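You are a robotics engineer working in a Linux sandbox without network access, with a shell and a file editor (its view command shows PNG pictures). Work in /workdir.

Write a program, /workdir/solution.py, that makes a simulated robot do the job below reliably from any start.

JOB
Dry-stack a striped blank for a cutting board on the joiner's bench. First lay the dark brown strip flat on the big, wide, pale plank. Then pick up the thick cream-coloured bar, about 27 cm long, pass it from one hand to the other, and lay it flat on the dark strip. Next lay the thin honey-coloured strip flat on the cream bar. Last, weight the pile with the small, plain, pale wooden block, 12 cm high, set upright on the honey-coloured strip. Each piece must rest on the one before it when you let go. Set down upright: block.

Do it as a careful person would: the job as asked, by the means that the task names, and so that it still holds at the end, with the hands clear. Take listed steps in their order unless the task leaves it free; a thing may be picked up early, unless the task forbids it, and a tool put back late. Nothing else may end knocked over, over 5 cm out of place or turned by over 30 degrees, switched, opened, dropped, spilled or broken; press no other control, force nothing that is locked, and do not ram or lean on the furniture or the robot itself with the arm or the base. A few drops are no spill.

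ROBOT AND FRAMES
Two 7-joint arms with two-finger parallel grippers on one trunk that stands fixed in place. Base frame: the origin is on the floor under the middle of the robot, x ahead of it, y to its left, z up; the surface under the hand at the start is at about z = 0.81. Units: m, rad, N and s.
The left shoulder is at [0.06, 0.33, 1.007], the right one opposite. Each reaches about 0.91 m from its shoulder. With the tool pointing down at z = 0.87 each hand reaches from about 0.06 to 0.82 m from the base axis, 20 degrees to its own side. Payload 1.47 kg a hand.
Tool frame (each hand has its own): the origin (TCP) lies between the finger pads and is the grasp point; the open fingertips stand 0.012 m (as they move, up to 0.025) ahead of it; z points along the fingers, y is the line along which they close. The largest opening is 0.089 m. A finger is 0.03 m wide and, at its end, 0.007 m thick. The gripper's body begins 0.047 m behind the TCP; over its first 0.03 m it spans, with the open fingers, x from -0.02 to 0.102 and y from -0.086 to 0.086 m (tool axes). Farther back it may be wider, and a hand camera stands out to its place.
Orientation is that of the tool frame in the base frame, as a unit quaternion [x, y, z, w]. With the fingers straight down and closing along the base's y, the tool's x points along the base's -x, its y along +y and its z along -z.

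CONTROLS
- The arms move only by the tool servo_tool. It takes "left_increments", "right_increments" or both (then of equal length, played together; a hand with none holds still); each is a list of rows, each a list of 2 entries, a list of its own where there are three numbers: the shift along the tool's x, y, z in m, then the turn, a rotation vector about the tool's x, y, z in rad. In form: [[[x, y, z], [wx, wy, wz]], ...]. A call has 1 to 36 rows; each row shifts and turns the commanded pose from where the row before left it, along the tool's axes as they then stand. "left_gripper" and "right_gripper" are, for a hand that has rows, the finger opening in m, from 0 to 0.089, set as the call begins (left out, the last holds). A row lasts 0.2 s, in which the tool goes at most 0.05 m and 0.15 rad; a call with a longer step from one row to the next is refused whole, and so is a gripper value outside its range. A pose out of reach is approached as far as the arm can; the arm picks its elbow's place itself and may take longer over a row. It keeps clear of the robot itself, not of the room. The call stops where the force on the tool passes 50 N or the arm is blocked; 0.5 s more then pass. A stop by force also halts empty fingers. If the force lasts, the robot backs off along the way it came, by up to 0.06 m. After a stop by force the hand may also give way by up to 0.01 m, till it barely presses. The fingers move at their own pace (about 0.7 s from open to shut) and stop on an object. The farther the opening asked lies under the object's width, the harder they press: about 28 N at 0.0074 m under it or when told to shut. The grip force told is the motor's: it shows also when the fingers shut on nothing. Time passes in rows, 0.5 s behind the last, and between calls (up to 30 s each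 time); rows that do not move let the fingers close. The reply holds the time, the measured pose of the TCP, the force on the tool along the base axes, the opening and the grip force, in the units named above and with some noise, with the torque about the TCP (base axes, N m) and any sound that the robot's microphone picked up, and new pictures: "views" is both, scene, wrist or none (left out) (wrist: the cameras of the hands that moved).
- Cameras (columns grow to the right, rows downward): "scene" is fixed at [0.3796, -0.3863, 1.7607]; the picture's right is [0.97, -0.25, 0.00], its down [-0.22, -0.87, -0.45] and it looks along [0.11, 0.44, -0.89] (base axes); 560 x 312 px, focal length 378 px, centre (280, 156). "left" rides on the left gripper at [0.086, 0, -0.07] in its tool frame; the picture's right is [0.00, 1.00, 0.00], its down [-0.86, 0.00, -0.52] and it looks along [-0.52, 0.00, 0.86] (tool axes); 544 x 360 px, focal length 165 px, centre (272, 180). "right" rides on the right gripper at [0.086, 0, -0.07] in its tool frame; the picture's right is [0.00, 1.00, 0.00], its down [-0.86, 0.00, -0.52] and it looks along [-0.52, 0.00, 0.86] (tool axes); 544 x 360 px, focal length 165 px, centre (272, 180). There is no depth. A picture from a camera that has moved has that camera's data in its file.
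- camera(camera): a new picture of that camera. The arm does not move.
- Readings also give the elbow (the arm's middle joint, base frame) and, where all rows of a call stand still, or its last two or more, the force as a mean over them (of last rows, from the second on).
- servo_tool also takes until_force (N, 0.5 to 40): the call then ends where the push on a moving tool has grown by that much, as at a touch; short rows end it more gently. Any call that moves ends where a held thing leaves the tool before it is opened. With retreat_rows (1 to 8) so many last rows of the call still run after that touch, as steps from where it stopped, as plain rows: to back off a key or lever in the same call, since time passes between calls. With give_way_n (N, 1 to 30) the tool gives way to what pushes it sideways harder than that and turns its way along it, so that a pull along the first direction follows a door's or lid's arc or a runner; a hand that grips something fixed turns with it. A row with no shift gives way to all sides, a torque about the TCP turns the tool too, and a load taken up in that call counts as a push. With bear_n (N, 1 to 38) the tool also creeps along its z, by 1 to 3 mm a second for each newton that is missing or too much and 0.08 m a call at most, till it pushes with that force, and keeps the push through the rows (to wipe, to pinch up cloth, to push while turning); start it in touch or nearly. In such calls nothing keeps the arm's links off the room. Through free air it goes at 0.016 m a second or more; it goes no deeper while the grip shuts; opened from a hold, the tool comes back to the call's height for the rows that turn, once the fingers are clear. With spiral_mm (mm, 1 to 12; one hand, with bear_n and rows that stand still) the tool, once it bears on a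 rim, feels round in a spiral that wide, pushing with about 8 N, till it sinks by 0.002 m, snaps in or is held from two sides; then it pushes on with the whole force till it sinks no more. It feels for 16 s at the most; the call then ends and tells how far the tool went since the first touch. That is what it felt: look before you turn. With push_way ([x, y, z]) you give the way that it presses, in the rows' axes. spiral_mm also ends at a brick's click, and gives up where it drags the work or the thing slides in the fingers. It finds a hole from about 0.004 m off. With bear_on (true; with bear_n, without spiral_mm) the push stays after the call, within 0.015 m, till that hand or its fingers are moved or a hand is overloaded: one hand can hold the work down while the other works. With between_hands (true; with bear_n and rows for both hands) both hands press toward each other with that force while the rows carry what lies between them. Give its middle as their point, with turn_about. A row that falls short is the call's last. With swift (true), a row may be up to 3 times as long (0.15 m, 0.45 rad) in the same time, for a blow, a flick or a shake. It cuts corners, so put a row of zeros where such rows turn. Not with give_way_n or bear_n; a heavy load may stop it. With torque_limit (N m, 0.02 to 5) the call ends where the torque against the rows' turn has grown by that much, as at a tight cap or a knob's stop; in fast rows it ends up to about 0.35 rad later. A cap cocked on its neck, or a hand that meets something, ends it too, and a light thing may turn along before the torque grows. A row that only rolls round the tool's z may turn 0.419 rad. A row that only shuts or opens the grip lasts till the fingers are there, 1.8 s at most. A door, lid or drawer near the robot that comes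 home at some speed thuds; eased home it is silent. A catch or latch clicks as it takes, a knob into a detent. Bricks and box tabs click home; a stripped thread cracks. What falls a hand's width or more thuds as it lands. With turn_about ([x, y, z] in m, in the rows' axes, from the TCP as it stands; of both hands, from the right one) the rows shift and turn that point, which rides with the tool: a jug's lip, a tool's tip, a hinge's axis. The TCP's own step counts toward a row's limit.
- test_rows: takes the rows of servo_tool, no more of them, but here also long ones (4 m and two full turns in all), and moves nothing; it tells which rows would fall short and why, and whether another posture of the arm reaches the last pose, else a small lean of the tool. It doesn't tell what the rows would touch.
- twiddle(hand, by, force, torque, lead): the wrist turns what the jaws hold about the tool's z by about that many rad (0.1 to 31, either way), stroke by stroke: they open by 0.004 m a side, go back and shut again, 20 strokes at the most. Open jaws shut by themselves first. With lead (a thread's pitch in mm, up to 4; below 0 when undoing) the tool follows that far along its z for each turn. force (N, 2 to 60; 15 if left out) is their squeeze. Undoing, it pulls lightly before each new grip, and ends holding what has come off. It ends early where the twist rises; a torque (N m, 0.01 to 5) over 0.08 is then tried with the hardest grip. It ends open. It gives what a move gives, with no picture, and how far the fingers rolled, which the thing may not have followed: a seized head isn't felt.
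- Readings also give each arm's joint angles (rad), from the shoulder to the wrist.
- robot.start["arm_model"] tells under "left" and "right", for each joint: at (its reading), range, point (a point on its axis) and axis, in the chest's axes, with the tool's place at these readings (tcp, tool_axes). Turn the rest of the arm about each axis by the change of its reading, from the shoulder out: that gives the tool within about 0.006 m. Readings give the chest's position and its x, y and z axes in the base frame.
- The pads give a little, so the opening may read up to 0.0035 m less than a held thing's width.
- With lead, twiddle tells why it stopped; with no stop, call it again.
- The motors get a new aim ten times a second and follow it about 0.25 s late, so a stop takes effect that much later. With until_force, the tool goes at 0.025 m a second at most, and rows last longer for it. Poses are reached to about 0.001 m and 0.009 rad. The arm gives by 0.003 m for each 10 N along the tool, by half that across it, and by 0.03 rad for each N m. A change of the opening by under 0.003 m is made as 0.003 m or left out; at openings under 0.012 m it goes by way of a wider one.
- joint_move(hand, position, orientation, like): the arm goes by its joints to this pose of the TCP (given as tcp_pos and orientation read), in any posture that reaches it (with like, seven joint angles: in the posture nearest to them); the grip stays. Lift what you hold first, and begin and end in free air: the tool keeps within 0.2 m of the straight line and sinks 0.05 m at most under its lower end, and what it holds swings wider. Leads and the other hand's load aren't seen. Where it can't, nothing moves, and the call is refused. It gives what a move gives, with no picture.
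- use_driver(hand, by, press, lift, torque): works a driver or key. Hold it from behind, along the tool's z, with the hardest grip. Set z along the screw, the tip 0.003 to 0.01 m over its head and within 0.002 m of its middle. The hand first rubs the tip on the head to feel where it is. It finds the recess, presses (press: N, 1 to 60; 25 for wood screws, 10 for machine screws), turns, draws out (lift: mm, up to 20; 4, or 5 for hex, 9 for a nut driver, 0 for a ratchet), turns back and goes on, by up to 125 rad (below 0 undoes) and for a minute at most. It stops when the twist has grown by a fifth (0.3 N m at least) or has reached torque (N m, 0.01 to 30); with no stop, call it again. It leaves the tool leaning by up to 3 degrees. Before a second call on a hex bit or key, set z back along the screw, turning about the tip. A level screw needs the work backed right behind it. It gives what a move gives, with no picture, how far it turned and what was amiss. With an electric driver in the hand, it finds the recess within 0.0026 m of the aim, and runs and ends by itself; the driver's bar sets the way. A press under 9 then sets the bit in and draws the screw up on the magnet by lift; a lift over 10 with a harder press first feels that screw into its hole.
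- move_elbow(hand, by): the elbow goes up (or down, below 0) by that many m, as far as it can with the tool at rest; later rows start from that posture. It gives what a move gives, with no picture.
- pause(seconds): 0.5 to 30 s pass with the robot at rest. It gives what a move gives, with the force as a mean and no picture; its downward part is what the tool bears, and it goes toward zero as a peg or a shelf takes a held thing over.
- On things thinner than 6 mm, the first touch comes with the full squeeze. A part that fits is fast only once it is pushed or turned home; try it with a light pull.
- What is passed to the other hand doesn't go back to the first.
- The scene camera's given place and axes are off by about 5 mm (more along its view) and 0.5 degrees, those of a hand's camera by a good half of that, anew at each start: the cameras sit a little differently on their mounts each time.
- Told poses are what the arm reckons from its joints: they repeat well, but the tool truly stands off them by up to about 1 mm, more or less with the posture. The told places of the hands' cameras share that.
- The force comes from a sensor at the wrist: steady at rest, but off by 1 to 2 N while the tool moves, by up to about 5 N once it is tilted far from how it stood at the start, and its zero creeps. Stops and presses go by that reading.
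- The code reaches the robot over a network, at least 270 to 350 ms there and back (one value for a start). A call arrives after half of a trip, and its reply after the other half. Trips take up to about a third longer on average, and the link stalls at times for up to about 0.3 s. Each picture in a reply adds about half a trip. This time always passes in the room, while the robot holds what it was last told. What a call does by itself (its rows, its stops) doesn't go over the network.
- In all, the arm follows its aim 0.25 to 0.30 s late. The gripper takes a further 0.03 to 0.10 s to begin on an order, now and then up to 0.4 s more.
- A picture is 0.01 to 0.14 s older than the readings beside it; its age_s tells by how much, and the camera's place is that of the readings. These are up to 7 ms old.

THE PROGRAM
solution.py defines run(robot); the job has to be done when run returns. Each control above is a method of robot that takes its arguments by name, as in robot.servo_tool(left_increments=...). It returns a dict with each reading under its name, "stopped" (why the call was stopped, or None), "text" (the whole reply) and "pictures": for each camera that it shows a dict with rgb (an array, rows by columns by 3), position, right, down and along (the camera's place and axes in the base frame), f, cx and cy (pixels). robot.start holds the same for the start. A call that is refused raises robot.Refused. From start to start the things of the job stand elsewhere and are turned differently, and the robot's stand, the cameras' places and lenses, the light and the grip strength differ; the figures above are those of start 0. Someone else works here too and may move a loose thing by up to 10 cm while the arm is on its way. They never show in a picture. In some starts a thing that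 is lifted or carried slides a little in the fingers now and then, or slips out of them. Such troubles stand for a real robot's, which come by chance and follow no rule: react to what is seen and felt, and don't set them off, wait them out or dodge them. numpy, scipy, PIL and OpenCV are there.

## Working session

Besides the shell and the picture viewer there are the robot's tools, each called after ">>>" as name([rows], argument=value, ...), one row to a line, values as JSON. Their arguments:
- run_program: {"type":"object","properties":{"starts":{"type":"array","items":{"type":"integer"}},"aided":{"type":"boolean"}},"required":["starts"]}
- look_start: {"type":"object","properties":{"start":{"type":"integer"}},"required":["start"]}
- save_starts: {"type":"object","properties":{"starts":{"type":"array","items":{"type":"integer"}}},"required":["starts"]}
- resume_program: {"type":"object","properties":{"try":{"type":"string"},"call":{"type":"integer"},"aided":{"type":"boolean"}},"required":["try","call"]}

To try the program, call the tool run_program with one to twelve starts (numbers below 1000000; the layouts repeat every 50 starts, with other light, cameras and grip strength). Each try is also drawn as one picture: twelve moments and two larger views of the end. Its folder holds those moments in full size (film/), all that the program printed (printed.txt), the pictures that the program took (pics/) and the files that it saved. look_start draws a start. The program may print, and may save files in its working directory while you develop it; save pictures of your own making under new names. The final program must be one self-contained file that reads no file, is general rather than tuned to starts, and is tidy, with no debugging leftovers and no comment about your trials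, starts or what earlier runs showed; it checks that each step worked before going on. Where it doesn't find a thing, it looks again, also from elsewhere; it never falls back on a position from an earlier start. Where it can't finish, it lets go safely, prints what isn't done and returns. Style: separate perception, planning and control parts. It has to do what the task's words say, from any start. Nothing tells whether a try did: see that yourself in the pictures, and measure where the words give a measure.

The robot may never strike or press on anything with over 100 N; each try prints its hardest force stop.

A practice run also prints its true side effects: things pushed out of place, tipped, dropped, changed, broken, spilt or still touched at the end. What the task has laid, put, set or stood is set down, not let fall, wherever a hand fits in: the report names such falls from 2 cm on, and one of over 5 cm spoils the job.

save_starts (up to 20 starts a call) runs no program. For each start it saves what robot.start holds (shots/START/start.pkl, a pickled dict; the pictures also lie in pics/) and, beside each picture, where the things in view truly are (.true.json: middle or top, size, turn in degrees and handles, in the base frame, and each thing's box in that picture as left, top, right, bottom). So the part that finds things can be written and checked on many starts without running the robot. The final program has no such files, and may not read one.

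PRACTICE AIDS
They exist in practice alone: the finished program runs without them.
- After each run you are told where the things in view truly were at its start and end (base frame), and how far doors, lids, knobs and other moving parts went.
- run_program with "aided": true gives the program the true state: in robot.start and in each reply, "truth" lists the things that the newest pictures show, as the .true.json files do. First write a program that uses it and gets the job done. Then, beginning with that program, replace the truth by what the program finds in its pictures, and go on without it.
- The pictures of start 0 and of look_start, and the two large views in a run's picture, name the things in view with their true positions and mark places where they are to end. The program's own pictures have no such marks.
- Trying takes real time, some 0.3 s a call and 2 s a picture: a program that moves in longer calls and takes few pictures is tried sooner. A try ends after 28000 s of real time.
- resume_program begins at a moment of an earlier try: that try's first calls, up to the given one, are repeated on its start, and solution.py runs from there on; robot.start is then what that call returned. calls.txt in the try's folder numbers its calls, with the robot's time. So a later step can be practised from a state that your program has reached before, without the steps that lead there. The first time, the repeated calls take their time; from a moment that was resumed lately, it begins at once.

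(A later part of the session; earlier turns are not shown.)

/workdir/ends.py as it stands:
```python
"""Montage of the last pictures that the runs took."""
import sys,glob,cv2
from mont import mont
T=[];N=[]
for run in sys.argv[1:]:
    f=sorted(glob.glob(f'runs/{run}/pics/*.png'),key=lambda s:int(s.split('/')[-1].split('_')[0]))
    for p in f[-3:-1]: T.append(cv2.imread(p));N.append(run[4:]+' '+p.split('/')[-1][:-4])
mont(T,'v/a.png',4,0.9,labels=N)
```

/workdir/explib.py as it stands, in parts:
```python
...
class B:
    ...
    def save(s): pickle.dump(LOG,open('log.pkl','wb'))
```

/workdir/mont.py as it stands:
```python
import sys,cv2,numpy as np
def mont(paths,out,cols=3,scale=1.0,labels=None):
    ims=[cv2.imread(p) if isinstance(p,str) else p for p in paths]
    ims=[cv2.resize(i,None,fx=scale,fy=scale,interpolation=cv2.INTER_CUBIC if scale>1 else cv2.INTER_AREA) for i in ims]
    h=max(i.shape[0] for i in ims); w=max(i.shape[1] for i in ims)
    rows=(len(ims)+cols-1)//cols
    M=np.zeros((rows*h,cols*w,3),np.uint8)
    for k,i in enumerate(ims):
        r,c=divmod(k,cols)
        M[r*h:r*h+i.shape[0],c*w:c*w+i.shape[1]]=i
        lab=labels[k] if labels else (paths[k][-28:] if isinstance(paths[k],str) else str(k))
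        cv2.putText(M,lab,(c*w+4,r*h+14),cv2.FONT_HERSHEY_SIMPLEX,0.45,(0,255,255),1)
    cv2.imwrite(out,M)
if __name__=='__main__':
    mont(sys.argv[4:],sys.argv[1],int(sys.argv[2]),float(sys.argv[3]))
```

>>> run_program(starts=[501,506,512,517,523,528,531,535,539,544])

```text
start 501: the program ran to its end; ended at 392 s after 164 calls; force stops 0; side effects: none; picture: runs/030_start501/film.png
truly, at the start (base frame, m): walnut strip middle [0.48, -0.138, 0.817], turned 0.0 degrees; maple plank middle [0.46, 0.242, 0.82], turned -91.0 degrees; maple offcut middle [0.48, -0.238, 0.821], turned 0.0 degrees; oak strip middle [0.675, -0.076, 0.817], turned 91.0 degrees; beech block middle [0.734, 0.11, 0.87], turned 25.0 degrees; joiner mallet middle [0.524, -0.354, 0.875], turned -90.0 degrees; bench holdfast middle [0.526, -0.428, 0.879], turned -90.0 degrees
truly, at the end (base frame, m): walnut strip middle [0.461, 0.169, 0.837], turned -91.0 degrees; maple plank middle [0.46, 0.242, 0.82], turned -91.0 degrees; maple offcut middle [0.458, 0.169, 0.855], turned 89.0 degrees; oak strip middle [0.461, 0.17, 0.873], turned 89.0 degrees; beech block middle [0.462, 0.17, 0.94], turned -1.0 degrees; belt sander middle [0.527, 0.668, 0.912], turned -90.0 degrees; bench holdfast middle [0.526, -0.428, 0.879], turned -90.0 degrees; joiner mallet middle [0.524, -0.354, 0.875], turned -90.0 degrees; wood shaving middle [0.485, 0.79, 0.839], turned 12.0 degrees; wood shaving middle [0.502, 0.814, 0.848], turned -171.0 degrees; dowel jig middle [0.66, 0.537, 0.875], turned -85.0 degrees; wood shaving middle [0.465, 0.807, 0.819], turned -117.0 degrees; wood shaving middle [0.482, 0.825, 0.828], turned 141.0 degrees; wood shaving middle [0.522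, 0.839, 0.85], turned 66.0 degrees; aluminium track middle [0.7, 0.78, 1.175], turned -90.0 degrees; wood shaving middle [0.466, 0.842, 0.819], turned -2.0 degrees
Laying the dark strip.
Laying the cream bar.
Laying the honey strip.
Laying the block.
The blank is stacked and weighted.

start 506: the program ran to its end; ended at 375 s after 151 calls; force stops 0; side effects: none; picture: runs/030_start506/film.png
truly, at the start (base frame, m): walnut strip middle [0.437, -0.136, 0.817], turned -179.0 degrees; maple plank middle [0.403, 0.24, 0.82], turned 93.0 degrees; maple offcut middle [0.464, -0.238, 0.821], turned -8.0 degrees; oak strip middle [0.761, -0.029, 0.817], turned -2.0 degrees; beech block middle [0.653, 0.156, 0.87], turned 102.0 degrees; long pine plank middle [0.77, 0.25, 1.202], turned -90.0 degrees; joiner mallet middle [0.534, -0.376, 0.875], turned -90.0 degrees
truly, at the end (base frame, m): walnut strip middle [0.407, 0.179, 0.837], turned 93.0 degrees; maple plank middle [0.403, 0.24, 0.82], turned 93.0 degrees; maple offcut middle [0.407, 0.178, 0.855], turned 93.0 degrees; oak strip middle [0.408, 0.179, 0.873], turned 92.0 degrees; beech block middle [0.408, 0.18, 0.94], turned -178.0 degrees; belt sander middle [0.477, 0.718, 0.912], turned -90.0 degrees; joiner mallet middle [0.534, -0.376, 0.875], turned -90.0 degrees; bench holdfast middle [0.536, -0.45, 0.879], turned -90.0 degrees; dowel jig middle [0.67, 0.515, 0.875], turned -85.0 degrees; aluminium track middle [0.65, 0.83, 1.175], turned -90.0 degrees; long padauk plank middle [0.73, 0.45, 1.235], turned -90.0 degrees; wood shaving middle [0.485, 0.859, 0.848], turned -70.0 degrees; wood shaving middle [0.416, 0.892, 0.819], turned -2.0 degrees
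Laying the dark strip.
Laying the cream bar.
Laying the honey strip.
Laying the block.
The blank is stacked and weighted.

start 512: the program ran to its end; ended at 367 s after 156 calls; force stops 0; side effects: none; picture: runs/030_start512/film.png
truly, at the start (base frame, m): walnut strip middle [0.43, -0.049, 0.817], turned 0.0 degrees; maple plank middle [0.41, 0.331, 0.82], turned -91.0 degrees; maple offcut middle [0.43, -0.149, 0.821], turned 0.0 degrees; oak strip middle [0.64, 0.001, 0.817], turned -90.0 degrees; beech block middle [0.634, 0.168, 0.87], turned -84.0 degrees; joiner mallet middle [0.475, -0.265, 0.875], turned -90.0 degrees; bench holdfast middle [0.476, -0.339, 0.879], turned -90.0 degrees; pliers middle [0.763, -0.141, 0.878], turned -82.0 degrees; screw carton middle [0.77, -0.159, 0.84], turned -94.0 degrees; long pine plank middle [0.77, 0.3, 1.202], turned -90.0 degrees
truly, at the end (base frame, m): walnut strip middle [0.409, 0.212, 0.837], turned 89.0 degrees; maple plank middle [0.41, 0.331, 0.82], turned -91.0 degrees; maple offcut middle [0.409, 0.212, 0.855], turned 90.0 degrees; oak strip middle [0.41, 0.212, 0.873], turned -90.0 degrees; beech block middle [0.41, 0.212, 0.94], turned 0.0 degrees; bench holdfast middle [0.476, -0.339, 0.879], turned -90.0 degrees; joiner mallet middle [0.475, -0.265, 0.875], turned -90.0 degrees; belt sander middle [0.477, 0.768, 0.912], turned -90.0 degrees; dowel jig middle [0.61, 0.626, 0.875], turned -85.0 degrees; ear muffs middle [0.65, 0.431, 0.878], turned -75.0 degrees; long padauk plank middle [0.73, 0.5, 1.235], turned -90.0 degrees; aluminium track middle [0.65, 0.88, 1.175], turned -90.0 degrees; wood shaving middle [0.452, 0.914, 0.848], turned -171.0 degrees
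Laying the dark strip.
Laying the cream bar.
Laying the honey strip.
Laying the block.
The blank is stacked and weighted.

start 517: the program ran to its end; ended at 365 s after 150 calls; force stops 0; side effects: none; picture: runs/030_start517/film.png
truly, at the start (base frame, m): walnut strip middle [0.43, -0.139, 0.817], turned 0.0 degrees; maple plank middle [0.387, 0.306, 0.82], turned 84.0 degrees; maple offcut middle [0.43, -0.239, 0.821], turned 0.0 degrees; oak strip middle [0.64, -0.089, 0.817], turned -90.0 degrees; beech block middle [0.59, 0.123, 0.87], turned -131.0 degrees; joiner mallet middle [0.474, -0.355, 0.875], turned -90.0 degrees; bench holdfast middle [0.476, -0.429, 0.879], turned -90.0 degrees; pliers middle [0.763, -0.231, 0.878], turned -82.0 degrees; long pine plank middle [0.77, 0.25, 1.202], turned -90.0 degrees; screw carton middle [0.77, -0.249, 0.84], turned -94.0 degrees; ear muffs middle [0.65, 0.341, 0.878], turned -75.0 degrees
truly, at the end (base frame, m): walnut strip middle [0.374, 0.181, 0.837], turned -95.0 degrees; maple plank middle [0.387, 0.306, 0.82], turned 84.0 degrees; maple offcut middle [0.375, 0.179, 0.855], turned 85.0 degrees; oak strip middle [0.377, 0.178, 0.873], turned -95.0 degrees; beech block middle [0.378, 0.178, 0.94], turned 174.0 degrees; joiner mallet middle [0.474, -0.355, 0.875], turned -90.0 degrees; belt sander middle [0.477, 0.718, 0.912], turned -90.0 degrees; bench holdfast middle [0.476, -0.429, 0.879], turned -90.0 degrees; dowel jig middle [0.61, 0.536, 0.875], turned -85.0 degrees; aluminium track middle [0.65, 0.83, 1.175], turned -90.0 degrees; long padauk plank middle [0.73, 0.45, 1.235], turned -90.0 degrees; wood shaving middle [0.485, 0.859, 0.848], turned -70.0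 degrees; wood shaving middle [0.507, 0.874, 0.839], turned -126.0 degrees; ear muffs middle [0.65, 0.341, 0.878], turned -75.0 degrees; wood shaving middle [0.416, 0.892, 0.819], turned -2.0 degrees
Laying the dark strip.
Laying the cream bar.
Laying the honey strip.
Laying the block.
The blank is stacked and weighted.

start 523: the program ran to its end; ended at 369 s after 156 calls; force stops 0; side effects: none; picture: runs/030_start523/film.png
truly, at the start (base frame, m): walnut strip middle [0.43, -0.122, 0.817], turned 0.0 degrees; maple plank middle [0.41, 0.258, 0.82], turned -91.0 degrees; maple offcut middle [0.43, -0.222, 0.821], turned 0.0 degrees; oak strip middle [0.674, -0.017, 0.817], turned -178.0 degrees; beech block middle [0.648, 0.124, 0.87], turned 178.0 degrees; joiner mallet middle [0.474, -0.338, 0.875], turned -90.0 degrees; bench holdfast middle [0.476, -0.412, 0.879], turned -90.0 degrees; pliers middle [0.763, -0.214, 0.878], turned -82.0 degrees; screw carton middle [0.77, -0.232, 0.84], turned -94.0 degrees; long pine plank middle [0.77, 0.25, 1.202], turned -90.0 degrees; ear muffs middle [0.65, 0.358, 0.878], turned -75.0 degrees
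truly, at the end (base frame, m): walnut strip middle [0.409, 0.179, 0.837], turned 89.0 degrees; maple plank middle [0.41, 0.258, 0.82], turned -91.0 degrees; maple offcut middle [0.41, 0.178, 0.855], turned 90.0 degrees; oak strip middle [0.411, 0.177, 0.873], turned -91.0 degrees; beech block middle [0.412, 0.177, 0.94], turned 180.0 degrees; bench holdfast middle [0.476, -0.412, 0.879], turned -90.0 degrees; joiner mallet middle [0.474, -0.338, 0.875], turned -90.0 degrees; belt sander middle [0.477, 0.718, 0.912], turned -90.0 degrees; dowel jig middle [0.61, 0.553, 0.875], turned -85.0 degrees; aluminium track middle [0.65, 0.83, 1.175], turned -90.0 degrees; long padauk plank middle [0.73, 0.45, 1.235], turned -90.0 degrees; wood shaving middle [0.485, 0.859, 0.848], turned -70.0 degrees; ear muffs middle [0.65, 0.358, 0.878], turned -75.0 degrees; wood shaving middle [0.507, 0.874, 0.839], turned -126.0 degrees; wood shaving middle [0.416, 0.892, 0.819], turned -2.0 degrees
Laying the dark strip.
Laying the cream bar.
Laying the honey strip.
Laying the block.
The blank is stacked and weighted.

start 528: the program ran to its end; ended at 481 s after 194 calls; force stops 0; side effects: none; picture: runs/030_start528/film.png
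truly, at the start (base frame, m): walnut strip middle [0.397, -0.16, 0.817], turned 0.0 degrees; maple plank middle [0.377, 0.22, 0.82], turned -91.0 degrees; maple offcut middle [0.397, -0.26, 0.821], turned 0.0 degrees; oak strip middle [0.621, -0.018, 0.817], turned -6.0 degrees; beech block middle [0.718, 0.149, 0.87], turned 129.0 degrees; joiner mallet middle [0.441, -0.376, 0.875], turned -90.0 degrees; ear muffs middle [0.617, 0.32, 0.878], turned -75.0 degrees; long pine plank middle [0.77, 0.25, 1.202], turned -90.0 degrees; bench holdfast middle [0.443, -0.45, 0.879], turned -90.0 degrees; pliers middle [0.73, -0.252, 0.878], turned -82.0 degrees
truly, at the end (base frame, m): maple plank middle [0.377, 0.22, 0.82], turned -91.0 degrees; maple offcut middle [0.377, 0.184, 0.855], turned -91.0 degrees; oak strip middle [0.378, 0.18, 0.873], turned 90.0 degrees; beech block middle [0.378, 0.18, 0.94], turned 179.0 degrees; joiner mallet middle [0.441, -0.376, 0.875], turned -90.0 degrees; bench holdfast middle [0.443, -0.45, 0.879], turned -90.0 degrees; belt sander middle [0.477, 0.718, 0.912], turned -90.0 degrees; dowel jig middle [0.577, 0.515, 0.875], turned -85.0 degrees; aluminium track middle [0.65, 0.83, 1.175], turned -90.0 degrees; long padauk plank middle [0.73, 0.45, 1.235], turned -90.0 degrees; wood shaving middle [0.485, 0.859, 0.848], turned -70.0 degrees; ear muffs middle [0.617, 0.32, 0.878], turned -75.0 degrees; wood shaving middle [0.507, 0.874, 0.839], turned -126.0 degrees; wood shaving middle [0.416, 0.892, 0.819], turned -2.0 degrees; pliers middle [0.73, -0.252, 0.878], turned -82.0 degrees
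Laying the dark strip.
Setback: the right hand touched something on its way to the dark strip.
Laying the dark strip.
Laying the cream bar.
Laying the honey strip.
Laying the block.
The blank is stacked and weighted.

start 531: the program ran to its end; ended at 475 s after 197 calls; force stops 0; side effects: none; picture: runs/030_start531/film.png
truly, at the start (base frame, m): walnut strip middle [0.513, -0.113, 0.817], turned -10.0 degrees; maple plank middle [0.492, 0.305, 0.82], turned -93.0 degrees; maple offcut middle [0.519, -0.26, 0.821], turned 0.0 degrees; oak strip middle [0.729, -0.11, 0.817], turned -90.0 degrees; beech block middle [0.757, 0.143, 0.87], turned 154.0 degrees; ear muffs middle [0.739, 0.32, 0.878], turned -75.0 degrees; long pine plank middle [0.82, 0.25, 1.202], turned -90.0 degrees
truly, at the end (base frame, m): walnut strip middle [0.487, 0.185, 0.837], turned -92.0 degrees; maple plank middle [0.492, 0.305, 0.82], turned -93.0 degrees; maple offcut middle [0.486, 0.185, 0.855], turned 88.0 degrees; oak strip middle [0.489, 0.188, 0.873], turned -92.0 degrees; beech block middle [0.491, 0.19, 0.94], turned 178.0 degrees; belt sander switch middle [0.47, 0.771, 0.894], turned to -0.0 degrees (shut 0.0, open 50.0); belt sander middle [0.527, 0.718, 0.912], turned -90.0 degrees; bench holdfast middle [0.565, -0.45, 0.879], turned -90.0 degrees; joiner mallet middle [0.564, -0.376, 0.875], turned -90.0 degrees; dowel jig middle [0.699, 0.515, 0.875], turned -85.0 degrees; wood shaving middle [0.481, 0.875, 0.828], turned 141.0 degrees; belt sander front roller middle [0.64, 0.762, 0.838], turned to 0.0 degrees (shut 0.0, open 360.0); aluminium track middle [0.7, 0.83, 1.175], turned -90.0 degrees
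truly, parts that move: belt sander switch turns from 0 (shut) to 50 (open) degrees: -0 at the start, -0 to -0 on the way, -0 at the end; belt sander front roller turns from 0 (shut) to 360 (open) degrees: 0 at the start, 0 to 0 on the way, 0 at the end
Laying the dark strip.
Setback: the dark strip has moved under the hand.
Laying the dark strip.
Laying the cream bar.
Laying the honey strip.
Laying the block.
The blank is stacked and weighted.

start 535: the program ran to its end; ended at 368 s after 156 calls; force stops 0; side effects: none; picture: runs/030_start535/film.png
truly, at the start (base frame, m): walnut strip middle [0.48, -0.143, 0.817], turned 0.0 degrees; maple plank middle [0.46, 0.237, 0.82], turned -91.0 degrees; maple offcut middle [0.48, -0.243, 0.821], turned 0.0 degrees; oak strip middle [0.69, -0.093, 0.817], turned -90.0 degrees; beech block middle [0.763, 0.12, 0.87], turned 170.0 degrees; joiner mallet middle [0.524, -0.359, 0.875], turned -90.0 degrees; bench holdfast middle [0.526, -0.433, 0.879], turned -90.0 degrees
truly, at the end (base frame, m): walnut strip middle [0.461, 0.174, 0.837], turned -91.0 degrees; maple plank middle [0.46, 0.237, 0.82], turned -91.0 degrees; maple offcut middle [0.46, 0.173, 0.855], turned 89.0 degrees; oak strip middle [0.461, 0.175, 0.873], turned -91.0 degrees; beech block middle [0.463, 0.176, 0.94], turned 179.0 degrees; belt sander middle [0.527, 0.668, 0.912], turned -90.0 degrees; bench holdfast middle [0.526, -0.433, 0.879], turned -90.0 degrees; joiner mallet middle [0.524, -0.359, 0.875], turned -90.0 degrees; wood shaving middle [0.485, 0.79, 0.839], turned 12.0 degrees; wood shaving middle [0.502, 0.814, 0.848], turned -171.0 degrees; dowel jig middle [0.66, 0.532, 0.875], turned -85.0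 degrees; wood shaving middle [0.465, 0.807, 0.819], turned -117.0 degrees; wood shaving middle [0.482, 0.825, 0.828], turned 141.0 degrees; wood shaving middle [0.522, 0.839, 0.85], turned 66.0 degrees; aluminium track middle [0.7, 0.78, 1.175], turned -90.0 degrees; belt sander front roller middle [0.64, 0.711, 0.838], turned to 0.0 degrees (shut 0.0, open 360.0)
truly, parts that move: belt sander front roller turns from 0 (shut) to 360 (open) degrees: 0 at the start, 0 to 0 on the way, 0 at the end
Laying the dark strip.
Laying the cream bar.
Laying the honey strip.
Laying the block.
The blank is stacked and weighted.

start 539: the program ran to its end; ended at 364 s after 156 calls; force stops 0; side effects: none; picture: runs/030_start539/film.png
truly, at the start (base frame, m): walnut strip middle [0.43, -0.104, 0.817], turned 0.0 degrees; maple plank middle [0.423, 0.275, 0.82], turned 90.0 degrees; maple offcut middle [0.43, -0.204, 0.821], turned 0.0 degrees; oak strip middle [0.64, -0.054, 0.817], turned -90.0 degrees; beech block middle [0.731, 0.086, 0.87], turned -163.0 degrees; joiner mallet middle [0.474, -0.32, 0.875], turned -90.0 degrees; bench holdfast middle [0.476, -0.394, 0.879], turned -90.0 degrees; pliers middle [0.763, -0.196, 0.878], turned -82.0 degrees; screw carton middle [0.77, -0.214, 0.84], turned -94.0 degrees; ear muffs middle [0.65, 0.376, 0.878], turned -75.0 degrees; long pine plank middle [0.77, 0.25, 1.202], turned -90.0 degrees
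truly, at the end (base frame, m): walnut strip middle [0.423, 0.178, 0.837], turned 90.0 degrees; maple plank middle [0.423, 0.275, 0.82], turned 90.0 degrees; maple offcut middle [0.424, 0.177, 0.855], turned 90.0 degrees; oak strip middle [0.425, 0.175, 0.873], turned -90.0 degrees; beech block middle [0.426, 0.175, 0.94], turned -179.0 degrees; bench holdfast middle [0.476, -0.394, 0.879], turned -90.0 degrees; belt sander middle [0.477, 0.718, 0.912], turned -90.0 degrees; joiner mallet middle [0.474, -0.32, 0.875], turned -90.0 degrees; dowel jig middle [0.61, 0.571, 0.875], turned -85.0 degrees; aluminium track middle [0.65, 0.83, 1.175], turned -90.0 degrees; long padauk plank middle [0.73, 0.45, 1.235], turned -90.0 degrees; wood shaving middle [0.485, 0.859, 0.848], turned -70.0 degrees; ear muffs middle [0.65, 0.376, 0.878], turned -75.0 degrees; wood shaving middle [0.416, 0.892, 0.819], turned -2.0 degrees
Laying the dark strip.
Laying the cream bar.
Laying the honey strip.
Laying the block.
The blank is stacked and weighted.

start 544: the program ran to its end; ended at 375 s after 150 calls; force stops 0; side effects: none; picture: runs/030_start544/film.png
truly, at the start (base frame, m): walnut strip middle [0.521, -0.11, 0.817], turned 0.0 degrees; maple plank middle [0.501, 0.27, 0.82], turned -91.0 degrees; maple offcut middle [0.448, -0.191, 0.821], turned 179.0 degrees; oak strip middle [0.772, 0.03, 0.817], turned 5.0 degrees; beech block middle [0.724, 0.119, 0.87], turned -170.0 degrees; joiner mallet middle [0.565, -0.326, 0.875], turned -90.0 degrees; bench holdfast middle [0.567, -0.4, 0.879], turned -90.0 degrees
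truly, at the end (base frame, m): walnut strip middle [0.5, 0.181, 0.837], turned 89.0 degrees; maple plank middle [0.501, 0.27, 0.82], turned -91.0 degrees; maple offcut middle [0.501, 0.183, 0.855], turned -91.0 degrees; oak strip middle [0.502, 0.19, 0.873], turned 89.0 degrees; beech block middle [0.503, 0.19, 0.94], turned 179.0 degrees; belt sander middle [0.527, 0.768, 0.912], turned -90.0 degrees; bench holdfast middle [0.567, -0.4, 0.879], turned -90.0 degrees; joiner mallet middle [0.565, -0.326, 0.875], turned -90.0 degrees; dowel jig middle [0.701, 0.565, 0.875], turned -85.0 degrees; long padauk plank middle [0.78, 0.5, 1.235], turned -90.0 degrees
Laying the dark strip.
Laying the cream bar.
Laying the honey strip.
Laying the block.
The blank is stacked and weighted.
```

```bash
cd /workdir && cmp solution.py v/final_030.py && echo same && ls runs | tail -12 && ls runs/030_start528 && cat runs/030_start528/printed.txt | tail -30
```

```text
same
029_start265
029_start270
030_start501
030_start506
030_start512
030_start517
030_start523
030_start528
030_start531
030_start535
030_start539
030_start544
calls.txt
film
film.png
pics
printed.txt
solution.py
Laying the dark strip.
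Setback: the right hand touched something on its way to the dark strip.
Laying the dark strip.
Laying the cream bar.
Laying the honey strip.
Laying the block.
The blank is stacked and weighted.
```

View /workdir/runs/030_start528/film.png

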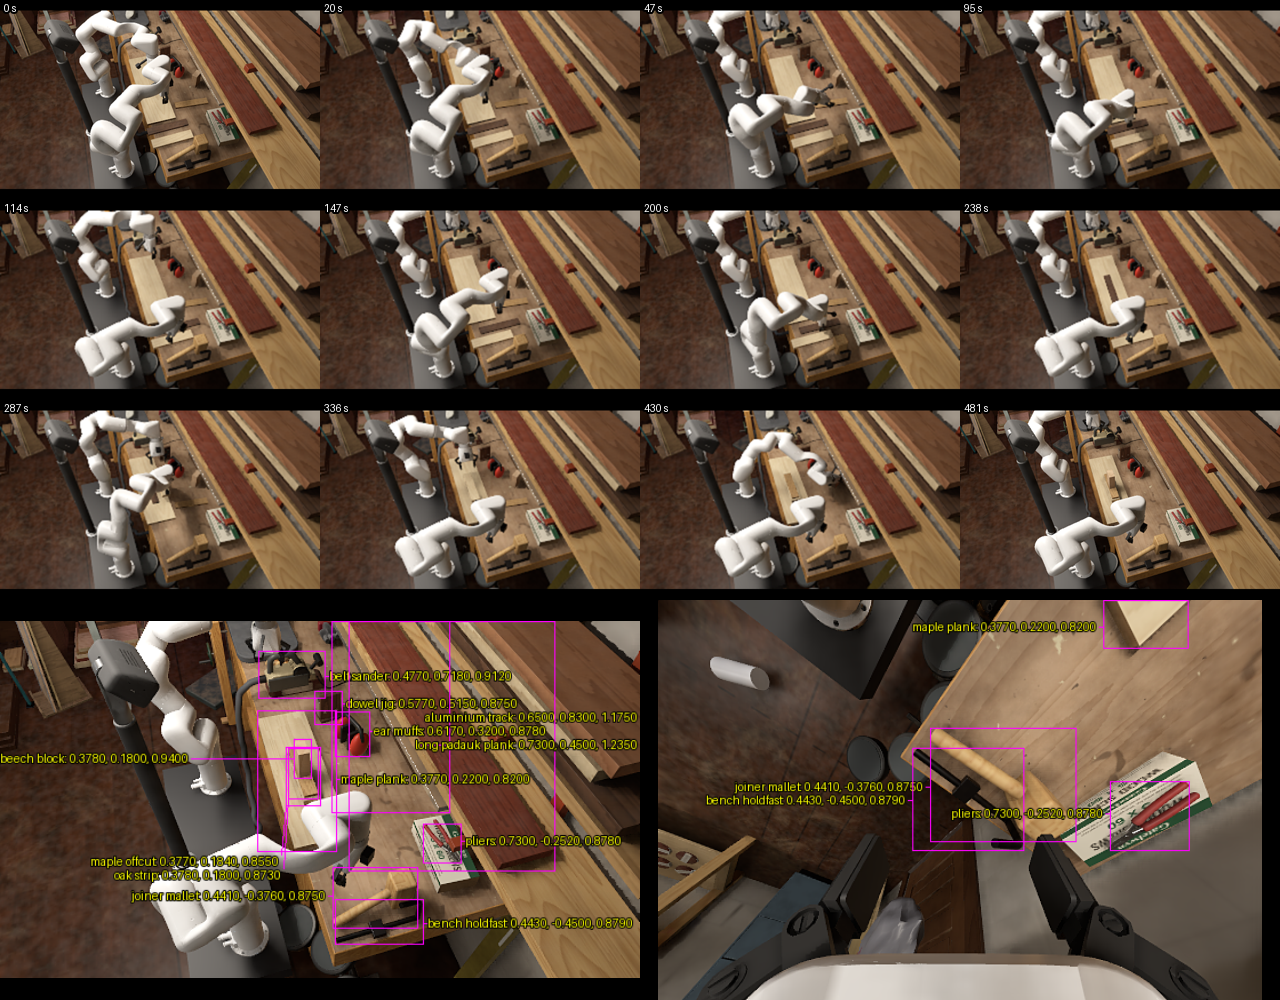

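```bash
cd /workdir && head -45 runs/030_start528/calls.txt | cut -c1-260; ls runs/030_start528/pics | head -40; grep -n "touched something" -B22 -A6 solution.py | sed -n 1,90p
```

```text
1 2.8 s servo_tool
2 3.2 s camera
3 5.5 s servo_tool
4 6.0 s camera
5 8.3 s servo_tool
6 8.7 s camera
7 14.5 s servo_tool
8 14.8 s camera
9 17.0 s servo_tool
10 17.4 s camera
11 19.7 s servo_tool
12 20.1 s camera
13 26.1 s servo_tool
14 27.7 s joint_move
15 30.1 s servo_tool
16 30.5 s camera
17 32.8 s servo_tool
18 33.2 s camera
19 35.5 s servo_tool
20 35.9 s camera
21 41.7 s servo_tool
22 42.1 s camera
23 44.2 s servo_tool
24 44.6 s camera
25 47.0 s servo_tool
26 47.4 s camera
27 53.5 s servo_tool
28 55.0 s joint_move
29 88.0 s servo_tool
30 88.4 s camera
31 90.5 s servo_tool
32 92.1 s servo_tool
33 94.6 s servo_tool
34 95.0 s camera
35 97.0 s servo_tool
36 100.7 s servo_tool
37 104.0 s servo_tool
38 105.6 s servo_tool
39 106.8 s joint_move
40 109.8 s servo_tool
41 111.0 s joint_move
42 114.3 s servo_tool
43 114.7 s camera
44 116.9 s servo_tool
45 117.3 s camera
000_left.json
000_left.png
000_right.json
000_right.png
000_scene.json
000_scene.png
002_left.json
002_left.png
005_left.json
005_left.png
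007_left.json
007_left.png
010_left.json
010_left.png
012_left.json
012_left.png
015_left.json
015_left.png
020_right.json
020_right.png
023_right.json
023_right.png
025_right.json
025_right.png
028_right.json
028_right.png
030_right.json
030_right.png
033_right.json
033_right.png
039_right.json
039_right.png
044_right.json
044_right.png
056_left.json
056_left.png
058_left.json
058_left.png
060_left.json
060_left.png
1657-    # ---- moving
1658-
1659-    def park(self, hand):
1660-        """Draw the hand out to its side, turned as is easiest, and there bring the arm into its home posture."""
1661-        home, axes = station(hand, *PARK[hand]), self.body.pose(hand)[:3, :3]
1662-        hanging = turn(swing_between(axes[:, 2], -UP)) @ axes
1663-        goals = [home, pose_of(home[:3, 3], hanging), pose_of(home[:3, 3], axes)]
1664-        plan = plan_travel(self.rehearsal(hand), self.room(hand), goals)
1665-        if plan.cost >= HOPELESS:
1666-            raise Trouble(f"the {hand} hand has no clear way out")
1667-        self.body.follow(hand, plan.path, FREE_PACE, **{f"{hand}_gripper": WIDE_OPEN})
1668-        self.body.unwind(hand, home)
1669-
1670-    def close_in(self, hand, grasp, box, track):
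1671-        """Come down the fingers' way onto a grasp, with a last look on the way, and shut the fingers."""
1672-        stand_off = self.body.pose(hand)
1673-        self.body.set_fingers(hand, grasp.opening)
1674-        try:
1675-            self.body.go(hand, backed(box.pose @ grasp.pose, LAST_LOOK), CLOSE_PACE)
1676-            box = track(self.look(hand))
1677-            self.body.go(hand, backed(box.pose @ grasp.pose, LAST_LOOK - 0.005), CLOSE_PACE)
1678-            if self.body.feel_towards(hand, box.pose @ grasp.pose, 0.004):
1679:                raise Trouble(f"the {hand} hand touched something on its way to the {box.piece.name}")
1680-            self.body.set_fingers(hand, grasp.width - SQUEEZE)
1681-            if not self.body.holds(hand, grasp.width):
1682-                self.body.set_fingers(hand, grasp.opening)
1683-                raise Trouble(f"the {hand} hand missed the {box.piece.name}")
1684-        except Trouble:
1685-            self.body.go(hand, stand_off, CLOSE_PACE)
```

```bash
cd /workdir && python3 ends.py 030_start528 2>&1 | tail -3
```

```text
(no output)
```

```bash
cd /workdir && python3 -c "
from PIL import Image
import glob
fs=['runs/030_start528/pics/033_right.png','runs/030_start528/pics/039_right.png','runs/030_start528/pics/044_right.png']
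fs+=sorted(glob.glob('runs/030_start528/film/*'))[3:4]
print(fs)
ims=[Image.open(f).convert('RGB').resize((816,540)) for f in fs]
W=Image.new('RGB',(1632,1080))
for i,m in enumerate(ims): W.paste(m,((i%2)*816,(i//2)*540))
W.save('v/b528.png')"
```

```text
['runs/030_start528/pics/033_right.png', 'runs/030_start528/pics/039_right.png', 'runs/030_start528/pics/044_right.png', 'runs/030_start528/film/03_95s.png']
```

View /workdir/v/b528.png

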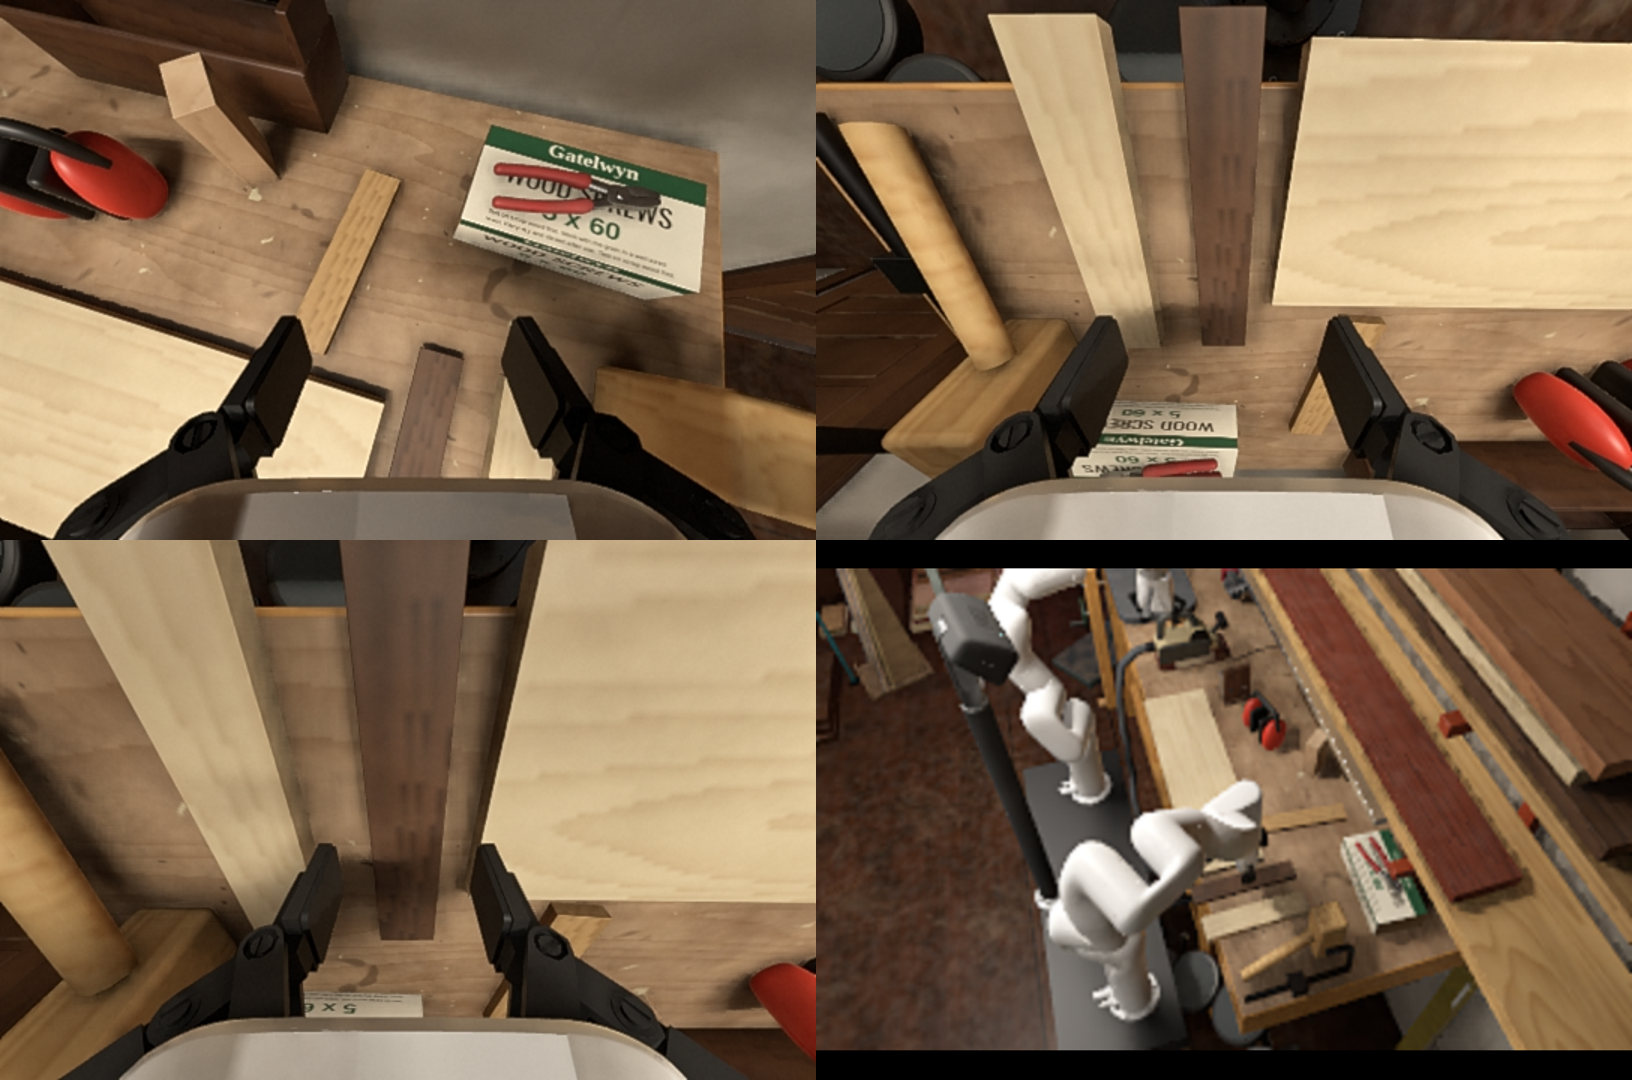

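View /workdir/v/a.png

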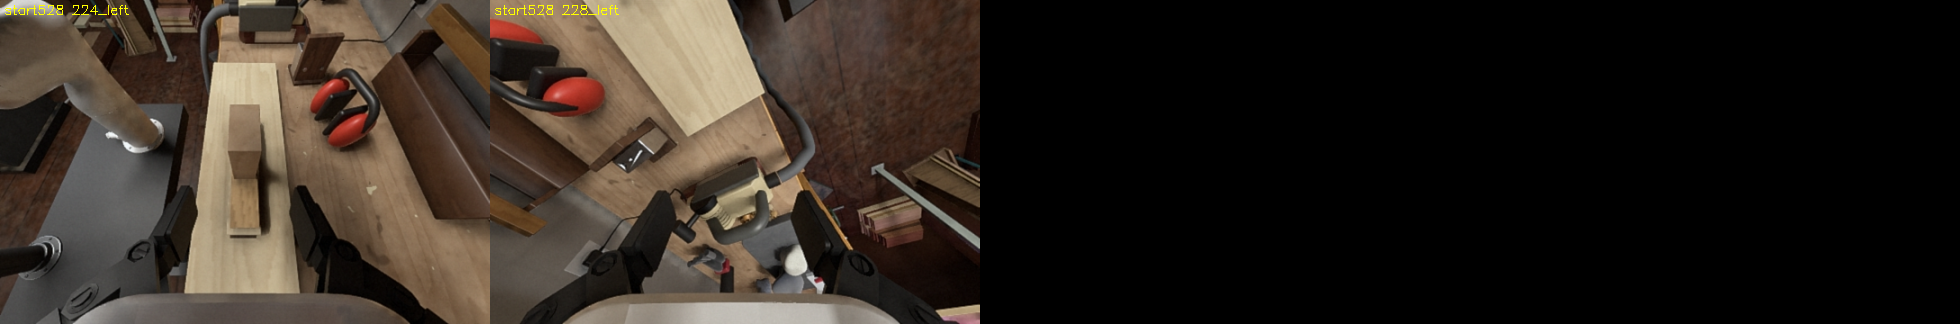

